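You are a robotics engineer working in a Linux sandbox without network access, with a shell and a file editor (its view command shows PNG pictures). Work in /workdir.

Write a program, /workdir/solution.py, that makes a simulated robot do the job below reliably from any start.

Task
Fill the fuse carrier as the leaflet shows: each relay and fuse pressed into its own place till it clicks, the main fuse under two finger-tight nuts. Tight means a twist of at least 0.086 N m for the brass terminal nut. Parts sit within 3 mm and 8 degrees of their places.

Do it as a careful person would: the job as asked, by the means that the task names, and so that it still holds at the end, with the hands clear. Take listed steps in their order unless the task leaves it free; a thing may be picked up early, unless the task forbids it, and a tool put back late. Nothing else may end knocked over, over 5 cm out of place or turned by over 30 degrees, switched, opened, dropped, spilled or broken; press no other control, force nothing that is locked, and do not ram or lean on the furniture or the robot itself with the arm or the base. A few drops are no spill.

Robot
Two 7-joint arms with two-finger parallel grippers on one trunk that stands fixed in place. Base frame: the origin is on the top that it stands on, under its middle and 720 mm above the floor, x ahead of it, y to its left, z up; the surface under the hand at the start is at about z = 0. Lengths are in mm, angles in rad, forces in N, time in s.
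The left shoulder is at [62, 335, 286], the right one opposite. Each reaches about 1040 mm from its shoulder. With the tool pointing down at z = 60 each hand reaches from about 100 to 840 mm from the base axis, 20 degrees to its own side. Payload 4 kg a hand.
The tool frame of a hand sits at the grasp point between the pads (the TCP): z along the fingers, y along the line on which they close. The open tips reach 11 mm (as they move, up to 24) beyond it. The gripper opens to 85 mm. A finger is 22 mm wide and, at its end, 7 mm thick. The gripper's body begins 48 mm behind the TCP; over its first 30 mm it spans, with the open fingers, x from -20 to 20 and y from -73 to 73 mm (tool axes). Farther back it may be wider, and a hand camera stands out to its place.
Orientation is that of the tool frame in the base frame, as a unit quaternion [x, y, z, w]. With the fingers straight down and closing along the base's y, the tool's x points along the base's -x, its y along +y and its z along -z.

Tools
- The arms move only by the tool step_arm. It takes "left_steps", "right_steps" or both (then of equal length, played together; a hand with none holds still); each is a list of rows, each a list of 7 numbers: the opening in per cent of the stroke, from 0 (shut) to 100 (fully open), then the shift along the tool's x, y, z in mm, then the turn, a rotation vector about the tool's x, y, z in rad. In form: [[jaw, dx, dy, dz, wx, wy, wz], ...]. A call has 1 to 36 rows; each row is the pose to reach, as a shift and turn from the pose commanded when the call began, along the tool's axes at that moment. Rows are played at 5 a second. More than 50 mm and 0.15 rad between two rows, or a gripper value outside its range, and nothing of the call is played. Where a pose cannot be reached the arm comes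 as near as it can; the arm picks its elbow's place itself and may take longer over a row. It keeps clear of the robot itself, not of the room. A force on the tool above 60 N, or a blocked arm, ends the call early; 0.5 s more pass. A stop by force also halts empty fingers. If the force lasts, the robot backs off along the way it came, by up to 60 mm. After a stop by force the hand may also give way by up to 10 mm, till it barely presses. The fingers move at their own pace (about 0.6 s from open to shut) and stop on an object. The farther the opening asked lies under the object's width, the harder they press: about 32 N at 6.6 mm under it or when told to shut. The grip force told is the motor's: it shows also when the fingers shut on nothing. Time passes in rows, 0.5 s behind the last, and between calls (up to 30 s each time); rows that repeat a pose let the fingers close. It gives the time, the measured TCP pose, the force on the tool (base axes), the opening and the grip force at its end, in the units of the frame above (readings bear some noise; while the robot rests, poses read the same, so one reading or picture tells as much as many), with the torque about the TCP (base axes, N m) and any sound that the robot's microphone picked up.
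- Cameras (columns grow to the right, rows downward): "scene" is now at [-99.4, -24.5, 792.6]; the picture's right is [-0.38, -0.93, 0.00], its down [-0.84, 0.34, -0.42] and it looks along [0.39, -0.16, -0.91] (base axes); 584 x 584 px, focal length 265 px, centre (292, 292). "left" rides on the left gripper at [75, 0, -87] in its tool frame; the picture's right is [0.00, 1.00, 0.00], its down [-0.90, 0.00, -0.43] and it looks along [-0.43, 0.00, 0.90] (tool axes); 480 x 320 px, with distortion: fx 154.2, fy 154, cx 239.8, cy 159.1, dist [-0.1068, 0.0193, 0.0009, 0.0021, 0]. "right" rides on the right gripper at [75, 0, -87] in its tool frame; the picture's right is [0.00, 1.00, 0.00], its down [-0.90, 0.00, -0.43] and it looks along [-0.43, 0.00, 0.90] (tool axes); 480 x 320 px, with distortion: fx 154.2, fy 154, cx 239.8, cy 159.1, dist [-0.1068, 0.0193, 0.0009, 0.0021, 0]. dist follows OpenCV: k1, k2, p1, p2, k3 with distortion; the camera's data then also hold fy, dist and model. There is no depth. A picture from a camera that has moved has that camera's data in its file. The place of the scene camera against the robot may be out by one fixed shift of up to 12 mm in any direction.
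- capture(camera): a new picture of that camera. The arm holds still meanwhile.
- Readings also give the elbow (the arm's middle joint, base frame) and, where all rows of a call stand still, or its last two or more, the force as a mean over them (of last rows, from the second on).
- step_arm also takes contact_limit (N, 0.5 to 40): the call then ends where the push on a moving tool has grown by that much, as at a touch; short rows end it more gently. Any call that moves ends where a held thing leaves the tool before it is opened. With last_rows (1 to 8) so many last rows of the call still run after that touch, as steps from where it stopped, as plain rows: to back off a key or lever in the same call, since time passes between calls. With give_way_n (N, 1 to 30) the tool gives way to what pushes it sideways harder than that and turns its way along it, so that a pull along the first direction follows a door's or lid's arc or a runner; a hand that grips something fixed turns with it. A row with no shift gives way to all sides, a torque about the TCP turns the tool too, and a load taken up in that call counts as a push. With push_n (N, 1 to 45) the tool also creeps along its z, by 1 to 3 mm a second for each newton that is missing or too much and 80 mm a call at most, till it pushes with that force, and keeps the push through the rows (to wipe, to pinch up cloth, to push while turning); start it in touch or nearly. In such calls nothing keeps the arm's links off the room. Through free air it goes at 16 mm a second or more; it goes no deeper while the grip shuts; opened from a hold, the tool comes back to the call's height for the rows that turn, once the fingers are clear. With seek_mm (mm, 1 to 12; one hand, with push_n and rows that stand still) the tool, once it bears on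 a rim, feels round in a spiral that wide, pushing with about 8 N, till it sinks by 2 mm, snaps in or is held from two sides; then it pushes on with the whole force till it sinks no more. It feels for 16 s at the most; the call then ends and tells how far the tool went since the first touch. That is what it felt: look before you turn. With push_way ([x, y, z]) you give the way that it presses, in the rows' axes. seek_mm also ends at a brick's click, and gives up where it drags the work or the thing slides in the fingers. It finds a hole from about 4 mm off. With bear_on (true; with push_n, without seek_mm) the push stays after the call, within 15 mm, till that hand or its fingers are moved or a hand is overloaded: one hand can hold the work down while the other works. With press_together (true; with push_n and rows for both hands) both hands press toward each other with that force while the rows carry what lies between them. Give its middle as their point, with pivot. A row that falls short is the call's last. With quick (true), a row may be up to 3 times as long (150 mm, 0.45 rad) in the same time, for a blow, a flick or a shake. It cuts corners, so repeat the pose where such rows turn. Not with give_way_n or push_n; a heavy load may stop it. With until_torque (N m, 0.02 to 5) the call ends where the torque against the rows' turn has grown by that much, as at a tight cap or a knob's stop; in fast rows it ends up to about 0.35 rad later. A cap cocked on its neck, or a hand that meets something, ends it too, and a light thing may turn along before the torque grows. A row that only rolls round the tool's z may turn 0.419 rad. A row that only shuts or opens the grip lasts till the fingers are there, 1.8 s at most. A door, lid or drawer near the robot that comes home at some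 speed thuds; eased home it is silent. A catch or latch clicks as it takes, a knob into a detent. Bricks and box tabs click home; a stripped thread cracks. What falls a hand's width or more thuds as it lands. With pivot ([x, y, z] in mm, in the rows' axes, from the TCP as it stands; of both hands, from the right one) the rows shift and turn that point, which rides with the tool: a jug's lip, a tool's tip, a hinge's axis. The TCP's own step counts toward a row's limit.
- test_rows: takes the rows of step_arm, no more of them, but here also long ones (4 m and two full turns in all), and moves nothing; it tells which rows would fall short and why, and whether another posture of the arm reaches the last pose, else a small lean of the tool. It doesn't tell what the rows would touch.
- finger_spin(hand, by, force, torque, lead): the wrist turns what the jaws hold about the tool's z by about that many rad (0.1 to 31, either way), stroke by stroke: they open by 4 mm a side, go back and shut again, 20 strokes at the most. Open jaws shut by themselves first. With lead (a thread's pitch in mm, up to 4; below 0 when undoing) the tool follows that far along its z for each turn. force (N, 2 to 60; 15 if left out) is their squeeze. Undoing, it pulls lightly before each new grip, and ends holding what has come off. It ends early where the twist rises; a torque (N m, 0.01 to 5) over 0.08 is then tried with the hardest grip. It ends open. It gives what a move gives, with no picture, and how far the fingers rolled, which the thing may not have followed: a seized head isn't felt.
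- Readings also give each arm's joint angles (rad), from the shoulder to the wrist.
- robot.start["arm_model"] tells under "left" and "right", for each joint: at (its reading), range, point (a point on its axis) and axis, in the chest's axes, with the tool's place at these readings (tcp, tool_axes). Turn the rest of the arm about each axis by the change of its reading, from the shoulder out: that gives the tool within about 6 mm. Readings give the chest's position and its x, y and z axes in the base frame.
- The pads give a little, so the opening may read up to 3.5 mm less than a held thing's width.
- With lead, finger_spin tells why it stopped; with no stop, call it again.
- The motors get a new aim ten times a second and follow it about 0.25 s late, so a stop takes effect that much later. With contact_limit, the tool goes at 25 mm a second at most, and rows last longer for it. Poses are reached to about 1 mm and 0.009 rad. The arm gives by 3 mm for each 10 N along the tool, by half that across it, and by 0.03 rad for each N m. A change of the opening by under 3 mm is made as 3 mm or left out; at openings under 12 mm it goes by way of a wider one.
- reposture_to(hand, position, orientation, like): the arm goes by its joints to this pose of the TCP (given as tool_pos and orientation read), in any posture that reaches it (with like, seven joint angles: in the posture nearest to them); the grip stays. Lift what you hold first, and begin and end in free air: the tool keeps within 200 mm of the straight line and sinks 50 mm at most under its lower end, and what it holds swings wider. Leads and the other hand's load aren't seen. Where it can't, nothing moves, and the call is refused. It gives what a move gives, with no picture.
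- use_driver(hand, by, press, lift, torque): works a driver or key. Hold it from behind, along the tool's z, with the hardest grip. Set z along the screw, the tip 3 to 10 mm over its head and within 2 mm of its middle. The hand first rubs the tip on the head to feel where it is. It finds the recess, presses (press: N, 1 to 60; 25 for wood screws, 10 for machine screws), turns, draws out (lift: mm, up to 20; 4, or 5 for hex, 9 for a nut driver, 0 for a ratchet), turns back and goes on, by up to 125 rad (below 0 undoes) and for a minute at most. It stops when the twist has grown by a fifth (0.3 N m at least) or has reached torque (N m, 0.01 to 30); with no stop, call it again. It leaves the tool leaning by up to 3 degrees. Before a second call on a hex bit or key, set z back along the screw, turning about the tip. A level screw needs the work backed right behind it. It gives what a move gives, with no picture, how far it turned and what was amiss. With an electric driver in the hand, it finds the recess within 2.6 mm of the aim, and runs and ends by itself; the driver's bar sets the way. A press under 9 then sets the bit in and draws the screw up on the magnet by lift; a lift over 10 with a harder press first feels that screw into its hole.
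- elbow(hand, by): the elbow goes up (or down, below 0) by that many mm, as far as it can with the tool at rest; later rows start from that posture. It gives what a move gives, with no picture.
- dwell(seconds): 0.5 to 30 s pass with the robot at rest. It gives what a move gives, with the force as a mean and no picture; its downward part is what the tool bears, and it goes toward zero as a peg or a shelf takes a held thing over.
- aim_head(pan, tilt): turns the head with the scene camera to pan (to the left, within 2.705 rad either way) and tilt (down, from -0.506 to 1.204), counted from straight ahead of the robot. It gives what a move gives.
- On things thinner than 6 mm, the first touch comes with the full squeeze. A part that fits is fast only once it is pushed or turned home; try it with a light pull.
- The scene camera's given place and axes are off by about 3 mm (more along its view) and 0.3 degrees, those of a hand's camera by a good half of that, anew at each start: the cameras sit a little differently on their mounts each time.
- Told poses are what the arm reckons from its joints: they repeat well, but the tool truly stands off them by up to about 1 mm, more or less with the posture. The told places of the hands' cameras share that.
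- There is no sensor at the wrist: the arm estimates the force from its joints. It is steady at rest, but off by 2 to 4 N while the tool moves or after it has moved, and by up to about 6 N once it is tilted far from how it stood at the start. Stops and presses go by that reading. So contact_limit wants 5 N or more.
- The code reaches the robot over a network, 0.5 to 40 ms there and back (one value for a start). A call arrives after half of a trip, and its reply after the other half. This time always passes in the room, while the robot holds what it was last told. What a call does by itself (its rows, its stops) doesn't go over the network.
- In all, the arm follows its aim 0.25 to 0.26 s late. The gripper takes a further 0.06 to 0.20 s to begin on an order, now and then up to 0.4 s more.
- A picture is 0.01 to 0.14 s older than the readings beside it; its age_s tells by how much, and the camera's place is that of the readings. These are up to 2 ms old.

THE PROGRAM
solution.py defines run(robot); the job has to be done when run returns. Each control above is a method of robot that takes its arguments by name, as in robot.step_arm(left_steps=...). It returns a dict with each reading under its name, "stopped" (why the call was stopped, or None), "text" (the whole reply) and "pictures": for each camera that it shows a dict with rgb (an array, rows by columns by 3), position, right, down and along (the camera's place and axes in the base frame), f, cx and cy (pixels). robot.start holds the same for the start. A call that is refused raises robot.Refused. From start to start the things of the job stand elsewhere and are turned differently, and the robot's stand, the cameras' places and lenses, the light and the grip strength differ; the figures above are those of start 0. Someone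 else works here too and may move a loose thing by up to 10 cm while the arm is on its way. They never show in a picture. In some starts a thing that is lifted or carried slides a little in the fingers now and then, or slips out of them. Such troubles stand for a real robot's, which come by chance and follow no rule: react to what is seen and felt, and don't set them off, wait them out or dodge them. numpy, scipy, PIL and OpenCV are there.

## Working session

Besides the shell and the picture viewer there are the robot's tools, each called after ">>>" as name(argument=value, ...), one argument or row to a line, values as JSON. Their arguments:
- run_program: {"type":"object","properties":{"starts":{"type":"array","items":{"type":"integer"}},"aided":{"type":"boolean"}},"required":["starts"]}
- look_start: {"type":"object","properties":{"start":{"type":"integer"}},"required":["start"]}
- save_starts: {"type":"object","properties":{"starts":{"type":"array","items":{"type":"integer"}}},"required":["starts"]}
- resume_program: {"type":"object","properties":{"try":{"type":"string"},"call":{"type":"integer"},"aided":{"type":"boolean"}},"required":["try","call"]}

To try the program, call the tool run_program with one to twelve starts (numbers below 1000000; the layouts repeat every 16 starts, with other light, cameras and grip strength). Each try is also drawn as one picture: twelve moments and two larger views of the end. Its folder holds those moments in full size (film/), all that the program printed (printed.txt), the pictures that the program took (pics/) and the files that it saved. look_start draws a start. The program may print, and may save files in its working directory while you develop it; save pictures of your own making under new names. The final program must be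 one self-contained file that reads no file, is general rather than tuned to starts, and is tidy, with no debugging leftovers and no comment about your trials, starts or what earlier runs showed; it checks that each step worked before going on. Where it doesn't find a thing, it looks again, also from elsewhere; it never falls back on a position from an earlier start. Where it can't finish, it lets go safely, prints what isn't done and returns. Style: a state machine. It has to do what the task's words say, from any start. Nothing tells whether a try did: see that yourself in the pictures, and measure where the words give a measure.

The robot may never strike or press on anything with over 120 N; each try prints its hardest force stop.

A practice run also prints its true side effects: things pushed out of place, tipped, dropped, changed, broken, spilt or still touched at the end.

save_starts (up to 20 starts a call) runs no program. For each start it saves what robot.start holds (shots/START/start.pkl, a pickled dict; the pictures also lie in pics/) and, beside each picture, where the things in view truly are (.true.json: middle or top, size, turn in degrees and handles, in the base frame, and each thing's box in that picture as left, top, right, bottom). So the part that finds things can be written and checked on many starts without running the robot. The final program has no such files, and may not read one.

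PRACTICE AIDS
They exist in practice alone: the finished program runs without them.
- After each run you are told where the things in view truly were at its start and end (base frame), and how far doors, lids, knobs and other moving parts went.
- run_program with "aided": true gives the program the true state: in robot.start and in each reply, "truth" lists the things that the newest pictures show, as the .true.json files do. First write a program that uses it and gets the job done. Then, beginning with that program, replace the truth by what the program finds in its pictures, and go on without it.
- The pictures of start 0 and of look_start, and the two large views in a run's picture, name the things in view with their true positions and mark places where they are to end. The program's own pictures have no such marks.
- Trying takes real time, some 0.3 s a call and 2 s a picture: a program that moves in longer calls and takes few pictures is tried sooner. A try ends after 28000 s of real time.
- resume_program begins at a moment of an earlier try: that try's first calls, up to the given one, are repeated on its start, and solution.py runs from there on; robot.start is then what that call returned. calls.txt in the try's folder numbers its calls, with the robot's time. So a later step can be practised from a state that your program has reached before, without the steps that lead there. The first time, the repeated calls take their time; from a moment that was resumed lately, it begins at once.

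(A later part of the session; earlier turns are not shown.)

View /workdir/tmp/a.png

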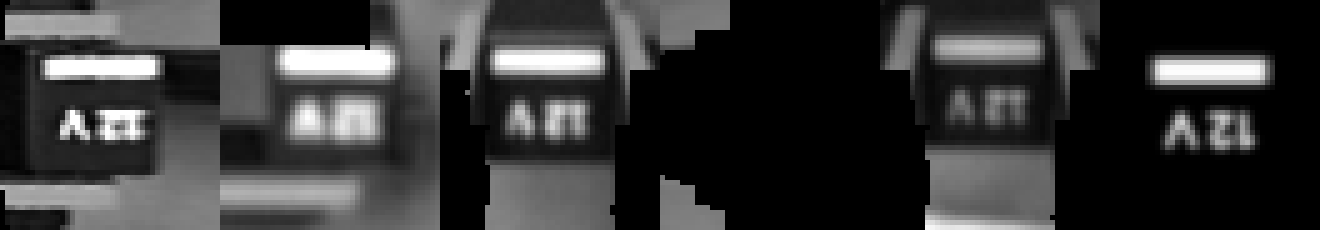

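```bash
cd /workdir; wc -l src/*.py; cat src/10_base.py src/45_arm.py
```

```text
   110 src/10_base.py
   189 src/15_shapes.py
    62 src/20_chain.py
    88 src/25_room.py
   133 src/30_view.py
   158 src/35_furniture.py
   416 src/40_parts.py
   447 src/45_arm.py
   324 src/50_plan.py
    37 src/55_search.py
   407 src/60_job.py
  2371 total
"""Fills the fuse carrier as its leaflet shows.

Lengths are in mm, angles in rad, forces in N; poses are 4 x 4 matrices in the base frame.
"""
import functools
import itertools
import math
import re

import cv2
import numpy as np
from scipy import ndimage
from scipy.optimize import least_squares
from scipy.spatial.transform import Rotation

HANDS = ("left", "right")
X, Y, Z = np.eye(3)
DOWN = np.diag([-1.0, 1.0, -1.0])


class Trouble(Exception):
    """A step didn't work out; the message says how that showed."""


class Refusal(Trouble):
    """The robot turned a call down and nothing moved."""


# ---------------------------------------------------------------- poses

def unit(v):
    v = np.asarray(v, float)
    return v / np.linalg.norm(v)


def turn(vector):
    return cv2.Rodrigues(np.array(vector, float))[0]


def turn_of(rotation):
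    return Rotation.from_matrix(rotation).as_rotvec()


def turn_onto(a, b):
    """The least rotation that takes direction a to direction b."""
    axis = np.cross(a, b)
    if np.linalg.norm(axis) < 1e-9:
        axis = np.cross(a, np.eye(3)[np.abs(a).argmin()])
    return turn(unit(axis) * math.acos(np.clip(np.dot(unit(a), unit(b)), -1, 1)))


def pose(position=(0, 0, 0), rotation=np.eye(3)):
    matrix = np.eye(4)
    matrix[:3, :3], matrix[:3, 3] = rotation, position
    return matrix


def inverse(matrix):
    return pose(-matrix[:3, :3].T @ matrix[:3, 3], matrix[:3, :3].T)


def moved(matrix, shift):
    return pose(matrix[:3, 3] + shift, matrix[:3, :3])


def backed(tool, distance):
    """A tool pose drawn back along its fingers."""
    return moved(tool, -distance * tool[:3, 2])


def rolled_by(matrix, angle):
    """A pose turned about its own z."""
    return matrix @ pose(rotation=spins(angle, 2))


def twisted(matrix, vector):
    """A pose turned about its own origin by a rotation vector in the outer axes."""
    return pose(matrix[:3, 3], turn(vector) @ matrix[:3, :3])


def apply(matrix, points):
    return np.asarray(points, float) @ matrix[:3, :3].T + matrix[:3, 3]


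def apart(a, b):
    """Distance and angle between two poses."""
    cosine = (np.trace(a[:3, :3].T @ b[:3, :3]) - 1) / 2
    return np.linalg.norm(a[:3, 3] - b[:3, 3]), math.acos(min(1.0, max(-1.0, cosine)))


def between(a, b, share):
    step = turn(share * turn_of(a[:3, :3].T @ b[:3, :3]))
    return pose(a[:3, 3] + share * (b[:3, 3] - a[:3, 3]), a[:3, :3] @ step)


def wrap(angle):
    return (angle + math.pi) % (2 * math.pi) - math.pi


def spins(angles, axis):
    """Stack of rotations about the y (1) or z (2) axis."""
    c, s = np.cos(angles), np.sin(angles)
    out = np.zeros(np.shape(angles) + (3, 3))
    i, j = (axis + 1) % 3, (axis + 2) % 3
    out[..., axis, axis] = 1
    out[..., i, i] = out[..., j, j] = c
    out[..., j, i], out[..., i, j] = s, -s
    return out


# ---------------------------------------------------------------- moving the arms

# Balls that enclose an arm: shares of the upper arm and forearm, and places in the tool frame, with their radii.
UPPER_BALLS = np.array([(0.45, 58), (0.6, 58), (0.74, 58), (0.87, 58), (1.0, 62)])
FORE_BALLS = np.array([(0.25, 52), (0.5, 48), (0.75, 48), (1.0, 52)])
WRIST_BALLS = np.array([(0, 0, -255, 48), (0, 0, -200, 50), (30, 0, -175, 42)], float)
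HAND_BALLS = np.array([(0, 0, -120, 60), (86, 0, -97, 29), (-40, 0, -100, 28), (0, 45, -62, 41), (0, -45, -62, 41),
                       (0, 32, -25, 32), (0, -32, -25, 32), (0, 20, 8, 25), (0, -20, 8, 25), (0, 0, 28, 33)], float)
BALL_RADII = np.concatenate([UPPER_BALLS[:, 1], FORE_BALLS[:, 1], WRIST_BALLS[:, 3], HAND_BALLS[:, 3]])
LINKS = slice(0, len(BALL_RADII) - len(HAND_BALLS))
HAND = slice(LINKS.stop, None)
TRAVEL_MARGIN = 14.0
NUT_WIDTH = 14.5


def travel_cost(a, b):
    """About the time for a move by the joints."""
    span = np.abs(a - b)
    return 0.7 * span.max(axis=-1) + 0.1 * span.sum(axis=-1)


def joint_path(a, b):
    """Postures along a move by the joints, close enough for no part of the arm to jump."""
    return np.linspace(a, b, math.ceil(np.abs(b - a) @ (14, 14, 11, 11, 6, 6, 2)) + 2)


def shortened(waypoints, free):
    """A path without the waypoints that it can do without, and with the others drawn in."""
    for _ in range(3):
        i = 1
        while i < len(waypoints) - 1:
            before, after = waypoints[i - 1], waypoints[i + 1]
            inward = 0.7 * waypoints[i] + 0.15 * (before + after)
            if free(before, after):
                del waypoints[i]
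                continue
            if free(before, inward) and free(inward, after):
                waypoints[i] = inward
            i += 1
    return waypoints


class Station:
    """The postures in which an arm can go straight through some poses, each row with its cost."""

    def __init__(self, arm, poses, postures, costs):
        self.arm, self.poses, self.postures, self.costs = arm, poses, postures, costs

    def __bool__(self):
        return len(self.costs) > 0

    def costs_from(self, joints):
        return self.costs + travel_cost(joints[..., None, :], self.postures[:, 0])

    def cost(self):
        return self.costs_from(self.arm.joints).min()

    def only(self, rows):
        return Station(self.arm, self.poses, self.postures[rows], self.costs[rows])


class Arm:
    """One arm with its hand, its camera and what it holds."""

    def __init__(self, rig, hand):
        self.rig, self.hand = rig, hand
        self.chain = Chain(rig.readings["arm_model"][hand], np.array(rig.readings["chest position"]))
        self.side = np.sign(self.chain.shoulder[1])
        self.aim, self.opening = self.tool, self.gap
        self.mount_error = np.eye(4)
        self.load = None            # the thing that it holds
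        self.grip = None            # that thing's frame in the tool frame
        self.retreat = []           # the poses by which it draws back while it is among things
        self.top_colour = None      # the bench's colour as its camera shows it
        self.random = np.random.default_rng(0)

    def reading(self, name):
        return np.array(self.rig.readings[f"{self.hand}_{name}"], float)

    @property
    def tool(self):
        return pose(self.reading("tool_pos"), Rotation.from_quat(self.reading("orientation")).as_matrix())

    @property
    def joints(self):
        return self.reading("joint angles")

    @property
    def gap(self):
        return float(np.clip(self.reading("finger_gap"), 0, FULL_GAP))

    @property
    def other(self):
        return next(arm for arm in self.rig.arms if arm is not self)

    # ------------------------------------------------ its shape

    def balls(self, joints):
        elbow, wrist, tcp, rotation = (part[:, None] for part in self.chain.forward(joints))
        riding = np.vstack([WRIST_BALLS, HAND_BALLS])[:, :3] @ rotation[:, 0].transpose(0, 2, 1) + tcp
        upper = self.chain.shoulder + UPPER_BALLS[:, :1] * (elbow - self.chain.shoulder)
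        return np.concatenate([upper, elbow + FORE_BALLS[:, :1] * (wrist - elbow), riding], axis=1)

    def solids(self, joints=None):
        """The links and the hand as they stand, or would in a posture."""
        elbow, wrist, tcp, rotation = (part[0] for part in self.chain.forward(self.joints if joints is None else joints))
        tool = self.tool if joints is None else pose(tcp, rotation)
        upper, fore = unit(elbow - self.chain.shoulder), unit(wrist - elbow)
        links = [rod(self.chain.shoulder + 40 * upper, elbow + 50 * upper, 60),
                 rod(elbow - 45 * fore, wrist + 45 * fore, 52),
                 disc(0, 0, 50, -self.chain.hand - 45, -145).placed(tool),
                 block(35, 0, 35, 46, -190, -150).placed(tool)]
        return links + placed(hand_solids(round(self.gap)), tool)

    @staticmethod
    def own_room(balls):
        """How far the hand stays from its own upper arm."""
        spans = np.linalg.norm(balls[:, HAND, None] - balls[:, None, :len(UPPER_BALLS)], axis=-1)
        return (spans - BALL_RADII[HAND, None] - UPPER_BALLS[:, 1]).min(axis=(1, 2))

    def clearance(self, joints, bulk, which=slice(None)):
        """How far the arm stays from the solids and from itself, in each of a stack of postures."""
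        balls = self.balls(joints)
        return np.minimum((bulk.distance(balls[:, which]) - BALL_RADII[which]).min(axis=1), self.own_room(balls))

    # ------------------------------------------------ planning

    def discomfort(self, joints):
        """The cost of postures near a joint's end or a singularity, flipped at the wrist, low, high or far across."""
        slack = self.chain.slack(joints)
        cost = 3 * np.maximum(0.4 - slack, 0).sum(axis=1) + 4 * np.maximum(0.35 - np.abs(joints[:, 5]), 0)
        cost += 2 * np.maximum(0.2 - np.abs(joints[:, 1]), 0) + 6 * np.maximum(0.6 - joints[:, 3], 0)
        elbow, wrist, tcp, _ = self.chain.forward(joints)
        cost += 1.5 * (joints[:, 5] < 0) + np.maximum(tcp[:, 2] - 420, 0) / 50
        cost += np.maximum(480 - elbow[:, 2], 0) / 150 + np.maximum(-self.side * wrist[:, 1] - 150, 0) / 250
        return np.where((slack.min(axis=1) > 0.03) & (joints[:, 3] > 0.25), cost, np.inf)

    def station(self, poses, bulk=None):
        """The ways to stand at the first of some poses so that straight moves reach the others."""
        postures, costs = None, None
        for tool in reversed(poses):
            joints = self.chain.postures(tool)
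            if not len(joints):
                return Station(self, poses, np.zeros((0, len(poses), 7)), np.zeros(0))
            cost = self.discomfort(joints)
            if bulk is not None:
                room = self.clearance(joints, bulk, LINKS)
                cost = np.where(room > 4, cost + np.maximum(30 - room, 0) / 20, np.inf)
            if postures is None:
                postures, costs = joints[:, None], cost
            else:
                jump = (np.abs(joints[:, None] - postures[:, 0]) * (1, 1, 1, 1, 1, 1, 0.3)).max(axis=-1)
                nearest = jump.argmin(axis=1)
                jump = jump.min(axis=1)
                costs = np.where(jump < 0.7, np.maximum(costs[nearest], cost) + jump, np.inf)
                postures = np.concatenate([joints[:, None], postures[nearest]], axis=1)
        return Station(self, poses, postures, costs).only(np.isfinite(costs))

    def room_table(self, joints, bulk):
        """All the distances that a stack of postures has to keep; a load stays low and over the bench."""
        balls, tcp = self.balls(joints), self.chain.forward(joints)[2]
        room = bulk.distances(balls).reshape(*balls.shape[:2], -1) - BALL_RADII[:, None]
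        room = np.c_[room.reshape(len(joints), -1), self.own_room(balls), (450 if self.load else 620) - tcp[:, 2]]
        if self.load:
            low, high = self.rig.room.bench
            room = np.c_[room, tcp[:, :2] - low - 60, high - 150 - tcp[:, :2]]
        return room

    def route(self, goal, bulk):
        """Waypoints of a free path by the joints, or None. Two trees of postures grow till they meet.

        What is closer than the margin at either end may only fall back from there.
        """
        ends = np.array([self.joints, goal])
        at_ends = self.room_table(ends, bulk)

        def free(a, b):
            path = joint_path(a, b)
            away = np.abs(path - ends[:, None]).max(axis=2, keepdims=True)
            needed = np.minimum((at_ends[:, None] - 2 + 15 * away).min(axis=0), TRAVEL_MARGIN)
            return bool((self.room_table(path, bulk) >= needed).all())

        if free(*ends):
            return list(ends)
        trees = [[[ends[0]]], [[ends[1]]]]
        for count in range(500):
            spread = min(0.2 + count / 300, 1.0) * np.array([1, 1, 1, 1, 1, 1, 0.4])
            aim = self.random.normal(ends[0] + self.random.uniform(-0.2, 1.2) * (ends[1] - ends[0]), spread)
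            aim = np.clip(aim, self.chain.range[:, 0] + 0.12, self.chain.range[:, 1] - 0.12)
            branches = []
            for tree, reach in zip(trees[::1 - 2 * (count % 2)], (0.5, 9)):
                branch = tree[travel_cost(np.array([branch[-1] for branch in tree]), aim).argmin()]
                aim = branch[-1] + (aim - branch[-1]) * min(1, reach / np.abs(aim - branch[-1]).max())
                if not free(branch[-1], aim):
                    break
                tree.append(branch + [aim])
                branches.append(tree[-1])
            else:
                first, second = branches[::1 - 2 * (count % 2)]
                return shortened(first + second[-2::-1], free)
        return None

    def obstacles(self):
        return Bulk(self.rig.room.bounds() + self.rig.room.fixtures() + self.other.solids() + [
            Solid(thing.frame, np.ptp(thing.kind.corners, axis=0) / 2)
            for thing in self.rig.room.loose + list(self.rig.room.fitted.values())])

    # ------------------------------------------------ moving

    def repose(self, joints):
        """Moves by the joints. What the robot refuses is done in halves, and at last on a straight line."""
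        _, _, tcp, rotation = (part[0] for part in self.chain.forward(joints))
        try:
            self.rig.call("reposture_to", hand=self.hand, position=tcp.tolist(), like=joints.tolist(),
                          orientation=Rotation.from_matrix(rotation).as_quat().tolist())
            self.aim = pose(tcp, rotation)
        except Refusal:
            if np.abs(joints - self.joints).max() > 0.6:
                self.repose((self.joints + joints) / 2)
                return self.repose(joints)
            self.move(pose(tcp, rotation))
        if self.rig.stopped or np.abs(self.joints - joints).max() > 0.55:
            self.aim = self.tool
            self.check_hold()
            raise Trouble(f"the {self.hand} arm didn't get there: {self.rig.stopped or 'another posture'}")
        self.check_hold()

    def follow(self, waypoints):
        """Moves through postures, in stretches over which the tool keeps near a straight line."""
        for path in map(joint_path, waypoints, waypoints[1:]):
            tcp, i = self.chain.forward(path)[2], 0
            while i < len(path) - 1:
                for j in range(len(path) - 1, i, -1):
                    stray = np.linalg.norm(tcp[i:j + 1] - np.linspace(tcp[i], tcp[j], j - i + 1), axis=1).max()
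                    if stray < 150 and tcp[i:j + 1, 2].min() > min(tcp[i, 2], tcp[j, 2]) - 30:
                        break
                self.repose(path[j])
                i = j

    def make_way(self, solids, wanted):
        """Draws back toward its own side, so that some solids have the wanted room or as much as may be."""
        bulk, avoid, now = self.obstacles(), Bulk(solids), self.joints
        room = self.clearance(now, avoid)[0]
        if room > wanted / 2:
            return
        goals = []
        for azimuth, radius, height in self.random.uniform((-0.1, 280, -60), (1.6, 560, 160), (14, 3)):
            offset = (radius * math.cos(azimuth), self.side * radius * math.sin(azimuth), height)
            goals.append(self.chain.postures(pose(self.chain.shoulder + offset, DOWN)))
        goals = np.vstack(goals)
        goals[:, 6] = np.clip(now[6], -2.5, 2.5)
        goals = goals[np.argsort(travel_cost(goals, now))[:400]]
        goals = np.vstack([now + share * (goals - now) for share in (0.35, 0.65, 1)])
        rooms = self.clearance(goals, avoid)
        costs = self.discomfort(goals) + travel_cost(goals, now) + np.maximum(wanted - rooms, 0) / 12
        costs[(rooms < max(room, 0) + 10) | (self.clearance(goals, bulk) < 30)] = np.inf
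        for row in np.argsort(costs)[:30:10]:
            waypoints = np.isfinite(costs[row]) and self.route(goals[row], bulk)
            if waypoints:
                return self.follow(waypoints)

    def fits_beside(self, postures, bulk):
        """Whether the arm keeps off some solids in a stack of postures, be it narrowly with its hand."""
        _, _, tcp, rotation = self.chain.forward(postures[0])
        return (self.clearance(postures, bulk, LINKS).min() > 10
                and hand_clearance(pose(tcp[0], rotation[0]), self.gap, bulk, 9) > 8)

    def travel(self, station, alone=False):
        """Goes through free air to a station's first pose. The other arm makes way unless it has to stay."""
        crowding = self.clearance(station.postures[:, 0], Bulk(self.other.solids()), LINKS)
        afar = np.abs(station.postures[:, 0] - self.joints).max(axis=1) > 0.3
        order = np.argsort(station.costs_from(self.joints) + afar + np.where(crowding < 15, 9 if alone else 1, 0))
        for attempt, share in enumerate((0, 0, 0.1, 0.25, 0.5)):
            postures = station.postures[order[int(share * len(order))]]
            if attempt == 1 and not self.load:
                self.make_way(self.other.solids(), 200)
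            if not alone:
                swept = [*np.linspace(self.joints, postures[0], 7)[0 if self.load else 4:], postures[-1]]
                self.other.make_way([solid for joints in swept for solid in self.solids(joints)], 150 if self.load else 80)
            waypoints = self.fits_beside(postures, Bulk(self.other.solids())) and self.route(postures[0], self.obstacles())
            if waypoints:
                return self.follow(waypoints)
        raise Trouble(f"the {self.hand} arm finds no free way")

    def play(self, steps, **options):
        """Goes through pairs of an opening and a pose. Tells whether the call was stopped."""
        back, (self.opening, target) = inverse(self.aim), steps[-1]
        rows = [[100 * opening / FULL_GAP, *(back @ tool)[:3, 3].tolist(), *turn_of((back @ tool)[:3, :3]).tolist()]
                for opening, tool in steps]
        self.rig.call("step_arm", **{f"{self.hand}_steps": rows}, **options)
        strayed = self.rig.stopped or "push_n" in options or apart(self.tool, target)[0] > 12
        self.aim = self.tool if strayed else target
        self.check_hold()
        return bool(self.rig.stopped)

    def move(self, target=None, opening=None, pace=40.0, hold=1, **options):
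        """Moves the tool on a straight line and holds it there for some rows. Tells whether that was stopped."""
        opening = self.opening if opening is None else float(min(opening, FULL_GAP))
        target = self.aim if target is None else target
        distance, angle = apart(self.aim, target)
        count = min(math.ceil(max(distance / pace, angle / 0.13)), 32) or 1
        shares = np.minimum(np.arange(1, count + hold + 1) / count, 1)
        return self.play([(opening, between(self.aim, target, share)) for share in shares], **options)

    def reach(self, target, slack=3.0, **options):
        """A straight move that has to arrive."""
        self.move(target, **options)
        distance, angle = apart(self.tool, target)
        if distance > slack or angle > slack / 60:
            raise Trouble(f"the {self.hand} hand ended {distance:.0f} mm from its aim: {self.rig.stopped}")

    def trim(self, target):
        """Takes out what the tool falls short of a pose."""
        self.reach(target, hold=2)
        for _ in range(2):
            error = target[:3, 3] - self.tool[:3, 3]
            if np.linalg.norm(error) > 0.45:
                self.move(moved(self.aim, error), hold=2)

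    def push(self, force, **options):
        """Presses straight down."""
        self.move(hold=9, push_n=force, push_way=(-self.aim[2, :3]).tolist(), **options)

    def wrench(self, swing):
        """Opens, swings back through five poses, shuts, and goes through them. Gives the gaps midway and at the end."""
        gaps, wide = [], NUT_WIDTH + 8
        back = [(wide, tool) for tool in [self.aim] + swing[-2::-1] + swing[:1]]
        for steps in (back + [(0, tool) for tool in swing[:3]], [(0, tool) for tool in swing[3:]]):
            if self.play(steps, quick=True):
                raise Trouble(f"the stroke was stopped: {self.rig.stopped}")
            gaps.append(self.gap)
        return gaps

    def close_on(self, tool, opening, grasp):
        """From a stand-off, goes to a grasp and shuts the fingers; they have to meet the part's width."""
        self.move(opening=opening)
        self.retreat = [self.aim]
        if self.move(tool, pace=6, contact_limit=8):
            short = apart(self.tool, tool)[0]
            if short > 3:
                raise Trouble(f"the fingers touch something {short:.0f} mm short of the part")
            self.move(moved(self.aim, 0.8 * unit(self.retreat[0][:3, 3] - tool[:3, 3])))
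        self.move(opening=0, hold=2)
        gap = self.gap
        if gap < 5 or abs(gap - grasp.width) > (12 if grasp.rough else 4.6 if grasp.width == NUT.high[0] * 2 else 2.5):
            self.move(opening=opening)
            raise Trouble(f"the fingers shut at {gap:.0f} mm, not at {grasp.width:.0f}")

    def let_go(self, opening):
        self.load = None
        self.move(opening=opening, hold=2)
        self.withdraw()

    def withdraw(self):
        """Goes back out of the narrow place that the hand is in."""
        while self.retreat:
            self.move(self.retreat.pop(0), pace=25)

    def check_hold(self):
        if self.load and self.gap < 5:
            raise Trouble(f"the {self.load.name} has left the fingers")
        if self.load:
            self.load.frame = self.tool @ self.grip

    def take(self, thing, frame):
        """Notes that the shut fingers hold a part, which they have centred and squared between them."""
        grip = inverse(self.tool) @ frame
        across = grip[:3, np.abs(grip[1, :3]).argmax()]
        grip = twisted(grip, turn_of(turn_onto(across, np.sign(across[1]) * Y)))
        grip[1, 3] -= apply(grip, (thing.kind.low + thing.kind.high) / 2)[1]
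        self.load, self.grip = thing, grip
        self.check_hold()

    def picture(self):
        return self.rig.robot.capture(camera=self.hand)["pictures"][self.hand]

    def look(self):
        return self.rig.view(self.picture(), self)

    def look_twice(self, target):
        """Two views of a point, with the hand turned about its fingers between them."""
        views, bulk = [self.look()], self.obstacles()

        def room(roll):
            joints = self.joints + np.append(np.zeros(6), roll * self.chain.sign[6])
            turned = [rolled_by(self.aim, roll * share) for share in (0.33, 0.67, 1)]
            least = min(20 * self.chain.slack(joints)[6], *(hand_clearance(tool, self.gap, bulk, 8) for tool in turned))
            return least * (1 - 0.6 * self.rig.room.hidden(target, turned[-1]))

        roll = max((0.7, -0.7, 0.4, -0.4), key=room)
        self.move(rolled_by(self.aim, roll) if room(roll) > 2 else backed(self.aim, 40), hold=3)
        return views + [self.look()]


class Rig:
    """The robot: its latest readings, its arms and the room that it knows."""

    def __init__(self, robot):
        self.robot, self.readings = robot, dict(robot.start)
        self.arms = [Arm(self, hand) for hand in HANDS]
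        self.room = Room([arm.chain.shoulder for arm in self.arms])
        self.clicks = 0

    @property
    def stopped(self):
        return self.readings.get("stopped")

    def call(self, name, **arguments):
        try:
            self.readings.update(getattr(self.robot, name)(**arguments))
        except self.robot.Refused as refusal:
            raise Refusal(f"{name} was refused: {refusal}") from None
        self.clicks += bool(re.search(r"heard:.*(snap|click)", self.readings["text"]))

    def view_as_at(self, owner, picture, readings):
        """The view of a picture that was taken at earlier readings."""
        now, self.readings = self.readings, readings
        view, self.readings = self.view(picture, owner), now
        return view

    def view(self, picture, owner=None):
        """A picture, with what the robot hides in it marked and, once the room is known, its colours sorted."""
        view, behind = View(picture, owner.mount_error if owner else np.eye(4)), []
        load = next((arm.load for arm in self.arms if arm.load), None)
        bulky = POST[:3] + self.room.columns
        for arm in self.arms:
            solids = arm.solids()
            links, hand = (solids[:2], solids[4:-4]) if arm is owner else (solids[:4], solids[4:])
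            if arm.load:
                side = apply(inverse(arm.tool), view.eye)[1]
                behind = [finger for finger, sign in zip(hand[:6], (-1, 1) * 3) if sign * side < arm.gap / 2]
            if arm is owner or arm.load:
                view.free &= 1 - view.cover([solid for solid in hand if solid not in behind], 0.5)
            bulky = bulky + links + ([] if arm is owner or arm.load else hand)
        if load:
            beside = Bulk(bulky).distances(np.linspace(view.eye, load.middle, 12)[:-1]).min(axis=0) > 18
            behind += itertools.compress(bulky, beside)
        view.free &= 1 - view.cover([solid for solid in bulky if solid not in behind], 3)
        if owner:
            view.expect(self.room, behind)
            top = (greenness(view.rgb) > 0.06) & (view.bare > 0)
            if top.sum() > 8000 or owner.top_colour is None:
                owner.top_colour = np.median(view.rgb[top], axis=0) if top.any() else 90 * TOP_TONE
            view.tints = Tints(view, owner.top_colour)
        return view
```

```bash
cd /workdir; cat src/60_job.py
```

```text
# ---------------------------------------------------------------- the job

MOST_TROUBLES = 12          # in one step
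MOST_STATES = 130
PRESS_FORCE = 32.0
THREAD_PITCH = 1.25
MOST_STROKES = 75


class Job:
    """The state machine. Each state is a method that returns the next state, or None at the end."""

    def __init__(self, robot):
        self.rig = Rig(robot)
        self.room, self.arms = self.rig.room, self.rig.arms
        self.search = self.planner = None
        self.to_do = list(range(len(LEAFLET)))
        self.step = None
        self.thing = None           # the part that the step works on
        self.grasp = None           # how it is held
        self.move = None            # the planned move that puts it home
        self.meeting = None
        self.goal = None            # the tool's pose at that move's end, as seen from near
        self.thread_left = None     # how far a nut that is on its stud still has to go down
        self.attempt = None         # the arm and the pose that are being tried
        self.misses = 0             # what has gone amiss since the part was taken up
        self.troubles = self.states = 0
        self.looks = 0              # places searched in this step
        self.blanks = 0             # close looks in this step that showed no part
        self.rounds = 0

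    def run(self):
        state = self.survey
        while state:
            self.states += 1
            try:
                state = state()
                if self.states > MOST_STATES and state not in (None, self.give_up, self.next_step, self.finish):
                    state = self.give_up
            except Trouble as trouble:
                print(f"{self.title(self.step)}: {trouble}")
                self.troubles, self.misses = self.troubles + 1, self.misses + 1
                state = self.recover

    @staticmethod
    def title(step):
        if step is None:
            return "looking round"
        kind, colour, x, y = LEAFLET[step]
        return f"{colour} {kind.name} for ({x:.0f}, {y:.0f})"

    @property
    def holder(self):
        return next((arm for arm in self.arms if arm.load), None)

    def go(self, move):
        self.attempt = (move.arm, move.tool)
        move.arm.travel(move.station)

    # ------------------------------------------------ getting to know the room

    def survey(self):
        """Finds the bench, the carrier, the leaflet and the rack with the head's camera."""
        room, rig = self.room, self.rig
        if self.troubles:
            rig.call("aim_head", pan=0.35 * (self.troubles % 3 - 1), tilt=1.1)
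            for arm in self.arms:
                arm.make_way([block(250, 0, 250, 100 + 40 * self.troubles, 0, 900)], 30)
        view = rig.view((rig.robot.capture(camera="scene") if self.troubles else rig.robot.start)["pictures"]["scene"])
        room.bench = find_bench(view)
        room.carrier = None if room.bench is None else find_carrier(view, room.bench)
        room.leaflet = None if room.carrier is None else find_leaflet(view, room)
        if room.leaflet is None:
            raise Trouble("the carrier and its leaflet don't show")
        room.rack = find_rack([view], room.carrier)
        return self.calibrate

    def calibrate(self):
        """Each hand looks at the carrier from three sides; that fixes the carrier and the cameras' mounts."""
        room, pictures, fits = self.room, [], []
        for arm in self.arms:
            arm.mount_error = np.eye(4)
            posture, views = overhead_posture(arm, room), []
            for roll in np.array([2.1, 0, -2.1]) * math.copysign(1, arm.joints[6]):
                arm.travel(Station(arm, None, np.append(posture[:6], roll)[None, None], np.zeros(1)))
                arm.move(opening=FULL_GAP, hold=2)
                pictures.append((arm, arm.picture(), dict(self.rig.readings)))
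                views.append(self.rig.view(pictures[-1][1], arm))
            sightings = [openings_in(view, room.carrier, 30) for view in views]
            if sorted(len(points) for points, _ in sightings)[1] < 8:
                raise Trouble(f"the {arm.hand} camera doesn't make out the carrier's sockets")
            carrier, arm.mount_error = fit_carrier(views, sightings, room.carrier, (20, 20, 0.7, 0.002, 0.002, 0.1),
                                                   (2, 2, 3, 0.005, 0.005, 0.005))
            fits.append(carrier)
        carrier = between(*fits, 0.5)
        carrier = pose((*carrier[:2, 3], CARRIER_HEIGHT), turn(Z * turn_of(carrier[:3, :3])[2]))
        shift = carrier[:3, 3] - room.carrier[:3, 3]
        room.bench, room.carrier, room.leaflet = room.bench + shift[:2], carrier, moved(room.leaflet, shift)
        rack = find_rack([self.rig.view_as_at(*picture) for picture in pictures], carrier)
        room.rack = rack if rack is not None or room.rack is None else moved(room.rack, shift)
        self.search = Search(room)
        for picture in pictures:
            self.search.note(self.rig.view_as_at(*picture))
        return self.next_step

    # ------------------------------------------------ finding and taking up a part

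    def next_step(self):
        self.troubles = self.states = self.looks = self.blanks = 0
        self.attempt = self.thread_left = None
        if not self.to_do:
            self.step = None
            return self.check_all
        self.step = self.to_do.pop(0)
        self.planner = Planner(self.rig, self.step)
        return self.find

    def find(self):
        """Chooses a loose part of the step's sort, or else looks at one more stretch of the bench."""
        sort = LEAFLET[self.step][:2]
        things = ([thing for thing in self.room.loose if thing.sort == sort]
                  or [thing for thing in self.room.loose if sort in thing.others and thing.examined <= self.looks // 12])
        if things:
            self.thing = max(things, key=lambda thing: thing.merit - 0.2 * thing.failures)
            return self.inspect
        self.looks += 1
        station = self.planner.lookout(*self.search.target(), whim=min(self.looks / 10, 3))
        if station:
            self.go_and_look(station)
            self.search.note(station.arm.look())
        return self.find

    def go_and_look(self, station):
        self.attempt = (station.arm, station.poses[-1])
        station.arm.travel(station)
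        station.arm.move(opening=FULL_GAP, hold=2)
        self.attempt = None

    def inspect(self):
        """Looks at the chosen part from close by, from two sides; after a failure, from new ones."""
        thing = self.thing
        whim = min(1.5 * (thing.failures + self.blanks), 4)
        move = self.planner.pick(thing) if thing.kind is self.planner.kind and not whim else None
        in_sight = move and self.room.hidden(thing.middle, move.station.poses[0]) < 0.3
        station = move.station if in_sight else self.planner.lookout(thing.middle, 185, whim)
        thing.failures += 1
        if not station:
            self.room.loose.remove(thing)
            raise Trouble("no hand gets near enough to look")
        self.go_and_look(station)
        views = station.arm.look_twice(thing.middle)
        self.thing = examine(views, thing, self.room)
        self.room.loose.remove(thing)
        if self.thing:
            self.thing.examined, self.thing.failures = thing.examined + 1, thing.failures - 1
            self.room.loose.append(self.thing)
        else:
            self.blanks += 1
            self.search.miss(thing.middle, 0.7 ** self.blanks)
        self.search.note(views[0])
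        return self.pick if self.thing in self.room.loose and self.thing.sort == LEAFLET[self.step][:2] else self.find

    def pick(self):
        """Takes the part up from above."""
        thing = self.thing
        move = self.planner.pick(thing)
        thing.failures += 1
        if not move:
            raise Trouble("there is no room to take it")
        arm = move.arm
        self.go(move)
        arm.close_on(move.tool, move.opening, move.grasp)
        self.attempt = None
        self.room.loose.remove(thing)
        self.grasp, self.misses = move.grasp, 0
        arm.take(thing, thing.frame)
        arm.withdraw()
        return self.carry

    # ------------------------------------------------ bringing it to its place

    def carry(self):
        """Decides whether the hand can put the part home, hands it over, or lays it down to take it anew."""
        arm = self.holder
        grasp = self.grasp = Grasp(inverse(arm.grip), arm.gap, rough=self.grasp.rough, margin=0.05)
        if self.misses >= 2:
            return self.park
        self.move = self.planner.seating(arm, grasp)
        if self.move:
            return self.line_up
        for self.move in itertools.islice(self.planner.take_overs(arm, grasp), 0, 12, 4):
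            self.meeting = self.planner.meeting(arm, grasp, self.move)
            if self.meeting:
                return self.hand_over
        return self.park

    def measure_grip(self, views):
        """Brings the held part's place in the fingers up to date."""
        arm = self.holder
        arm.take(self.thing, held_frame(views, self.thing, arm.tool, arm.gap))

    def hand_over(self):
        """The other hand takes the part by its top."""
        giver, (giving, taking), thing = self.holder, self.meeting, self.thing
        taker = giver.other
        giver.travel(giving)
        taker.move(opening=self.move.grasp.width + 14)
        taker.travel(taking, alone=True)
        self.measure_grip([giver.look(), taker.look()])
        held = Grasp(inverse(giver.grip), giver.gap, margin=0.05)
        for move in self.planner.take_overs(giver, held):
            distance, angle = apart(thing.frame @ move.grasp.tool, taking.poses[-1])
            if distance < 20 and angle < 0.4:
                break
        else:
            self.misses += 0.5
            return self.carry
        taker.close_on(thing.frame @ move.grasp.tool, move.grasp.width + 14, move.grasp)
        taker.retreat, giver.load, self.grasp = [], None, move.grasp
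        giver.retreat = [backed(giver.aim, STAND_OFF)]
        giver.move(opening=held.width + 11, hold=2)
        taker.take(thing, thing.frame)
        giver.withdraw()
        self.measure_grip([taker.look(), giver.look()])
        return self.carry

    def park(self):
        """Lays the part on a free spot."""
        move = self.planner.parking(self.holder, self.grasp)
        if not move:
            raise Trouble("there is no spot to lay it down")
        self.lay_down(move)
        return self.inspect

    def lay_down(self, move):
        arm = move.arm
        self.go(move)
        arm.retreat = [arm.aim]
        arm.move(moved(move.tool, -Z), pace=6, contact_limit=6)
        self.thing.failures = 0
        self.room.loose.append(self.thing)
        arm.let_go(move.opening)

    def shift_seen(self, view, point):
        """How far the carrier shows aside from where it is thought to be at a point; that varies with the posture."""
        carrier = self.room.carrier
        view.free &= 1 - view.cover(self.room.fitted_solids() + self.thing.solids(), 1)
        seen = fit_carrier([view], [openings_in(view, carrier, 0)], carrier, (1.2, 1.2, 0.3, 0, 0, 0.006), np.zeros(6))[0]
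        return (apply(seen @ inverse(carrier), point) - point) * (1, 1, 0)

    def line_up(self):
        """Over the place, measures the part in the fingers and the carrier, and comes down to just over the rim."""
        arm, move = self.holder, self.move
        self.go(move)
        arm.move(hold=2)
        view = arm.look()
        self.measure_grip([view])
        self.goal = moved(move.frame, self.shift_seen(view, move.frame[:3, 3])) @ inverse(arm.grip)
        distance, angle = apart(self.goal, move.tool)
        if distance > 6 or angle > 0.1:
            self.misses += 0.5
            return self.carry
        arm.retreat = [moved(self.goal, Z * OVER_RIM), arm.aim]
        arm.trim(moved(self.goal, Z * (self.thing.kind.entry + 5)))
        return {MAIN: self.lay_on_studs, NUT: self.set_on_stud}.get(self.thing.kind, self.press_home)

    # ------------------------------------------------ fitting it

    def height(self):
        """How far the held part still is over its seat."""
        return self.move.arm.tool[2, 3] - self.goal[2, 3]

    def lower(self):
        """Goes straight down till the part touches."""
        arm = self.move.arm
        arm.move(moved(arm.aim, -Z * (self.height() + 3)), pace=2, contact_limit=6)

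    def settle(self, height):
        """Lowers the part over studs to under a height, feeling for the way where it catches."""
        self.lower()
        for _ in range(2):
            if self.height() > height:
                self.move.arm.push(10, seek_mm=4)
                self.lower()
        if self.height() > height:
            raise Trouble(f"it stays {self.height():.0f} mm over its seat")

    def press_home(self):
        """Pushes a relay or fuse into its socket till it clicks."""
        arm, clicks = self.move.arm, self.rig.clicks
        self.lower()
        for feel in (False, True, False):
            if self.rig.clicks == clicks and feel:
                arm.push(PRESS_FORCE, seek_mm=4)
            elif self.rig.clicks == clicks and self.height() < self.thing.kind.entry - 2.5:
                arm.push(PRESS_FORCE)
        if self.rig.clicks == clicks:
            raise Trouble(f"no click, {self.height():.0f} mm over the seat")
        arm.let_go(self.move.opening)
        return self.done

    def lay_on_studs(self):
        """Lowers the main fuse over both studs."""
        self.settle(4.5)
        self.move.arm.let_go(self.move.opening)
        return self.done

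    def set_on_stud(self):
        """Lowers a nut till it sits on its stud's thread."""
        self.settle(2.7)
        if self.height() < -4:
            raise Trouble("the nut goes down beside its stud")
        self.thread_left = THREAD_LENGTH
        self.move.arm.let_go(self.move.opening)
        return self.tighten

    def tighten(self):
        """Turns the nut down, a sixth of a turn with each stroke, till it is tight.

        A nut that still turns lies flat between the pads. A tight one stays, and its corners wedge them apart:
        that takes some 0.25 N m, well over what is asked, and shows in the gap.
        """
        move = self.planner.wrenching()
        if not move:
            raise Trouble("there is no room to turn the nut")
        arm, firm = move.arm, 0
        self.go(move)
        arm.move(opening=move.opening, hold=2)
        shift = self.shift_seen(arm.look(), move.frame[:3, 3])
        tool, stud = moved(move.tool, shift), move.frame[:3, 3] + shift
        arm.retreat = [moved(tool, Z * OVER_RIM), arm.aim]
        arm.reach(arm.retreat[0])
        arm.reach(swing_of(tool, stud, self.thread_left)[-1], pace=5, contact_limit=10)
        for _ in range(MOST_STROKES):
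            gaps = arm.wrench(swing_of(tool, stud, self.thread_left))
            firm = firm + 1 if min(gaps) > 11 and 13.9 < max(gaps) < 16 else 0
            if firm >= 3 and self.thread_left < 2.5:
                arm.let_go(move.opening)
                return self.done
            if max(gaps) < 11 and self.thread_left == 0:
                self.thread_left = None
                self.search.miss(stud)
                raise Trouble("the nut isn't on its stud")
            sunk = -1.5 if max(gaps) > 16 else 1.5 if min(gaps) < 11 else THREAD_PITCH / 6
            self.thread_left = float(np.clip(self.thread_left - sunk, 0, 15))
        self.troubles += 4
        raise Trouble("the nut doesn't get tight")

    def done(self):
        self.room.fitted[self.step] = Thing(*LEAFLET[self.step][:2], self.room.place(self.step))
        return self.next_step

    # ------------------------------------------------ when things go wrong, and the end

    def recover(self):
        """Gets the hands into free air and takes the step up again where it stands."""
        if self.troubles > MOST_TROUBLES + 4:
            return self.report
        if self.attempt:
            self.planner.shun(*self.attempt)
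            self.attempt = None
        for arm in self.arms:
            if arm.load and arm.gap < 5:
                arm.load = None
                self.search.miss(arm.tool[:3, 3])
            if arm.retreat and not arm.load and arm.opening < 5:
                arm.move(opening=arm.gap + 8)
            arm.withdraw()
        if self.troubles > MOST_TROUBLES:
            return self.give_up
        if self.step is None:
            return self.check_all if self.search else self.survey
        return self.carry if self.holder else self.find if self.thread_left is None else self.tighten

    def give_up(self):
        """Lays down what is held and leaves the step undone."""
        move = self.holder and self.planner.parking(self.holder, self.grasp)
        if move:
            self.lay_down(move)
        return self.finish if self.step is None or self.holder else self.next_step

    def check_all(self):
        """Looks the carrier over. Steps that were left undone, or whose sockets show empty, get another round."""
        station = self.planner.lookout(apply(self.room.carrier, Y * 25), 200)
        if station:
            self.go_and_look(station)
            empty = openings_in(station.arm.look(), self.room.carrier, 0)[0][:, :2]
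            for step, (kind, _, *place) in enumerate(LEAFLET):
                if kind in (RELAY, BLADE) and np.count_nonzero(np.abs(empty - place).max(axis=1) < 9) > 1:
                    self.room.fitted.pop(step, None)
        self.rounds += 1
        self.to_do = [step for step in range(len(LEAFLET)) if step not in self.room.fitted and self.rounds < 2]
        return self.next_step if self.to_do else self.finish

    def finish(self):
        """Takes the hands clear of the work."""
        for arm in self.arms:
            arm.make_way(self.room.furniture(), 150)
        return self.report

    def report(self):
        missing = [self.title(step) for step in range(len(LEAFLET)) if step not in self.room.fitted]
        print("Not done: " + "; ".join(missing) if missing else "The carrier is filled.")


def run(robot):
    Job(robot).run()
```

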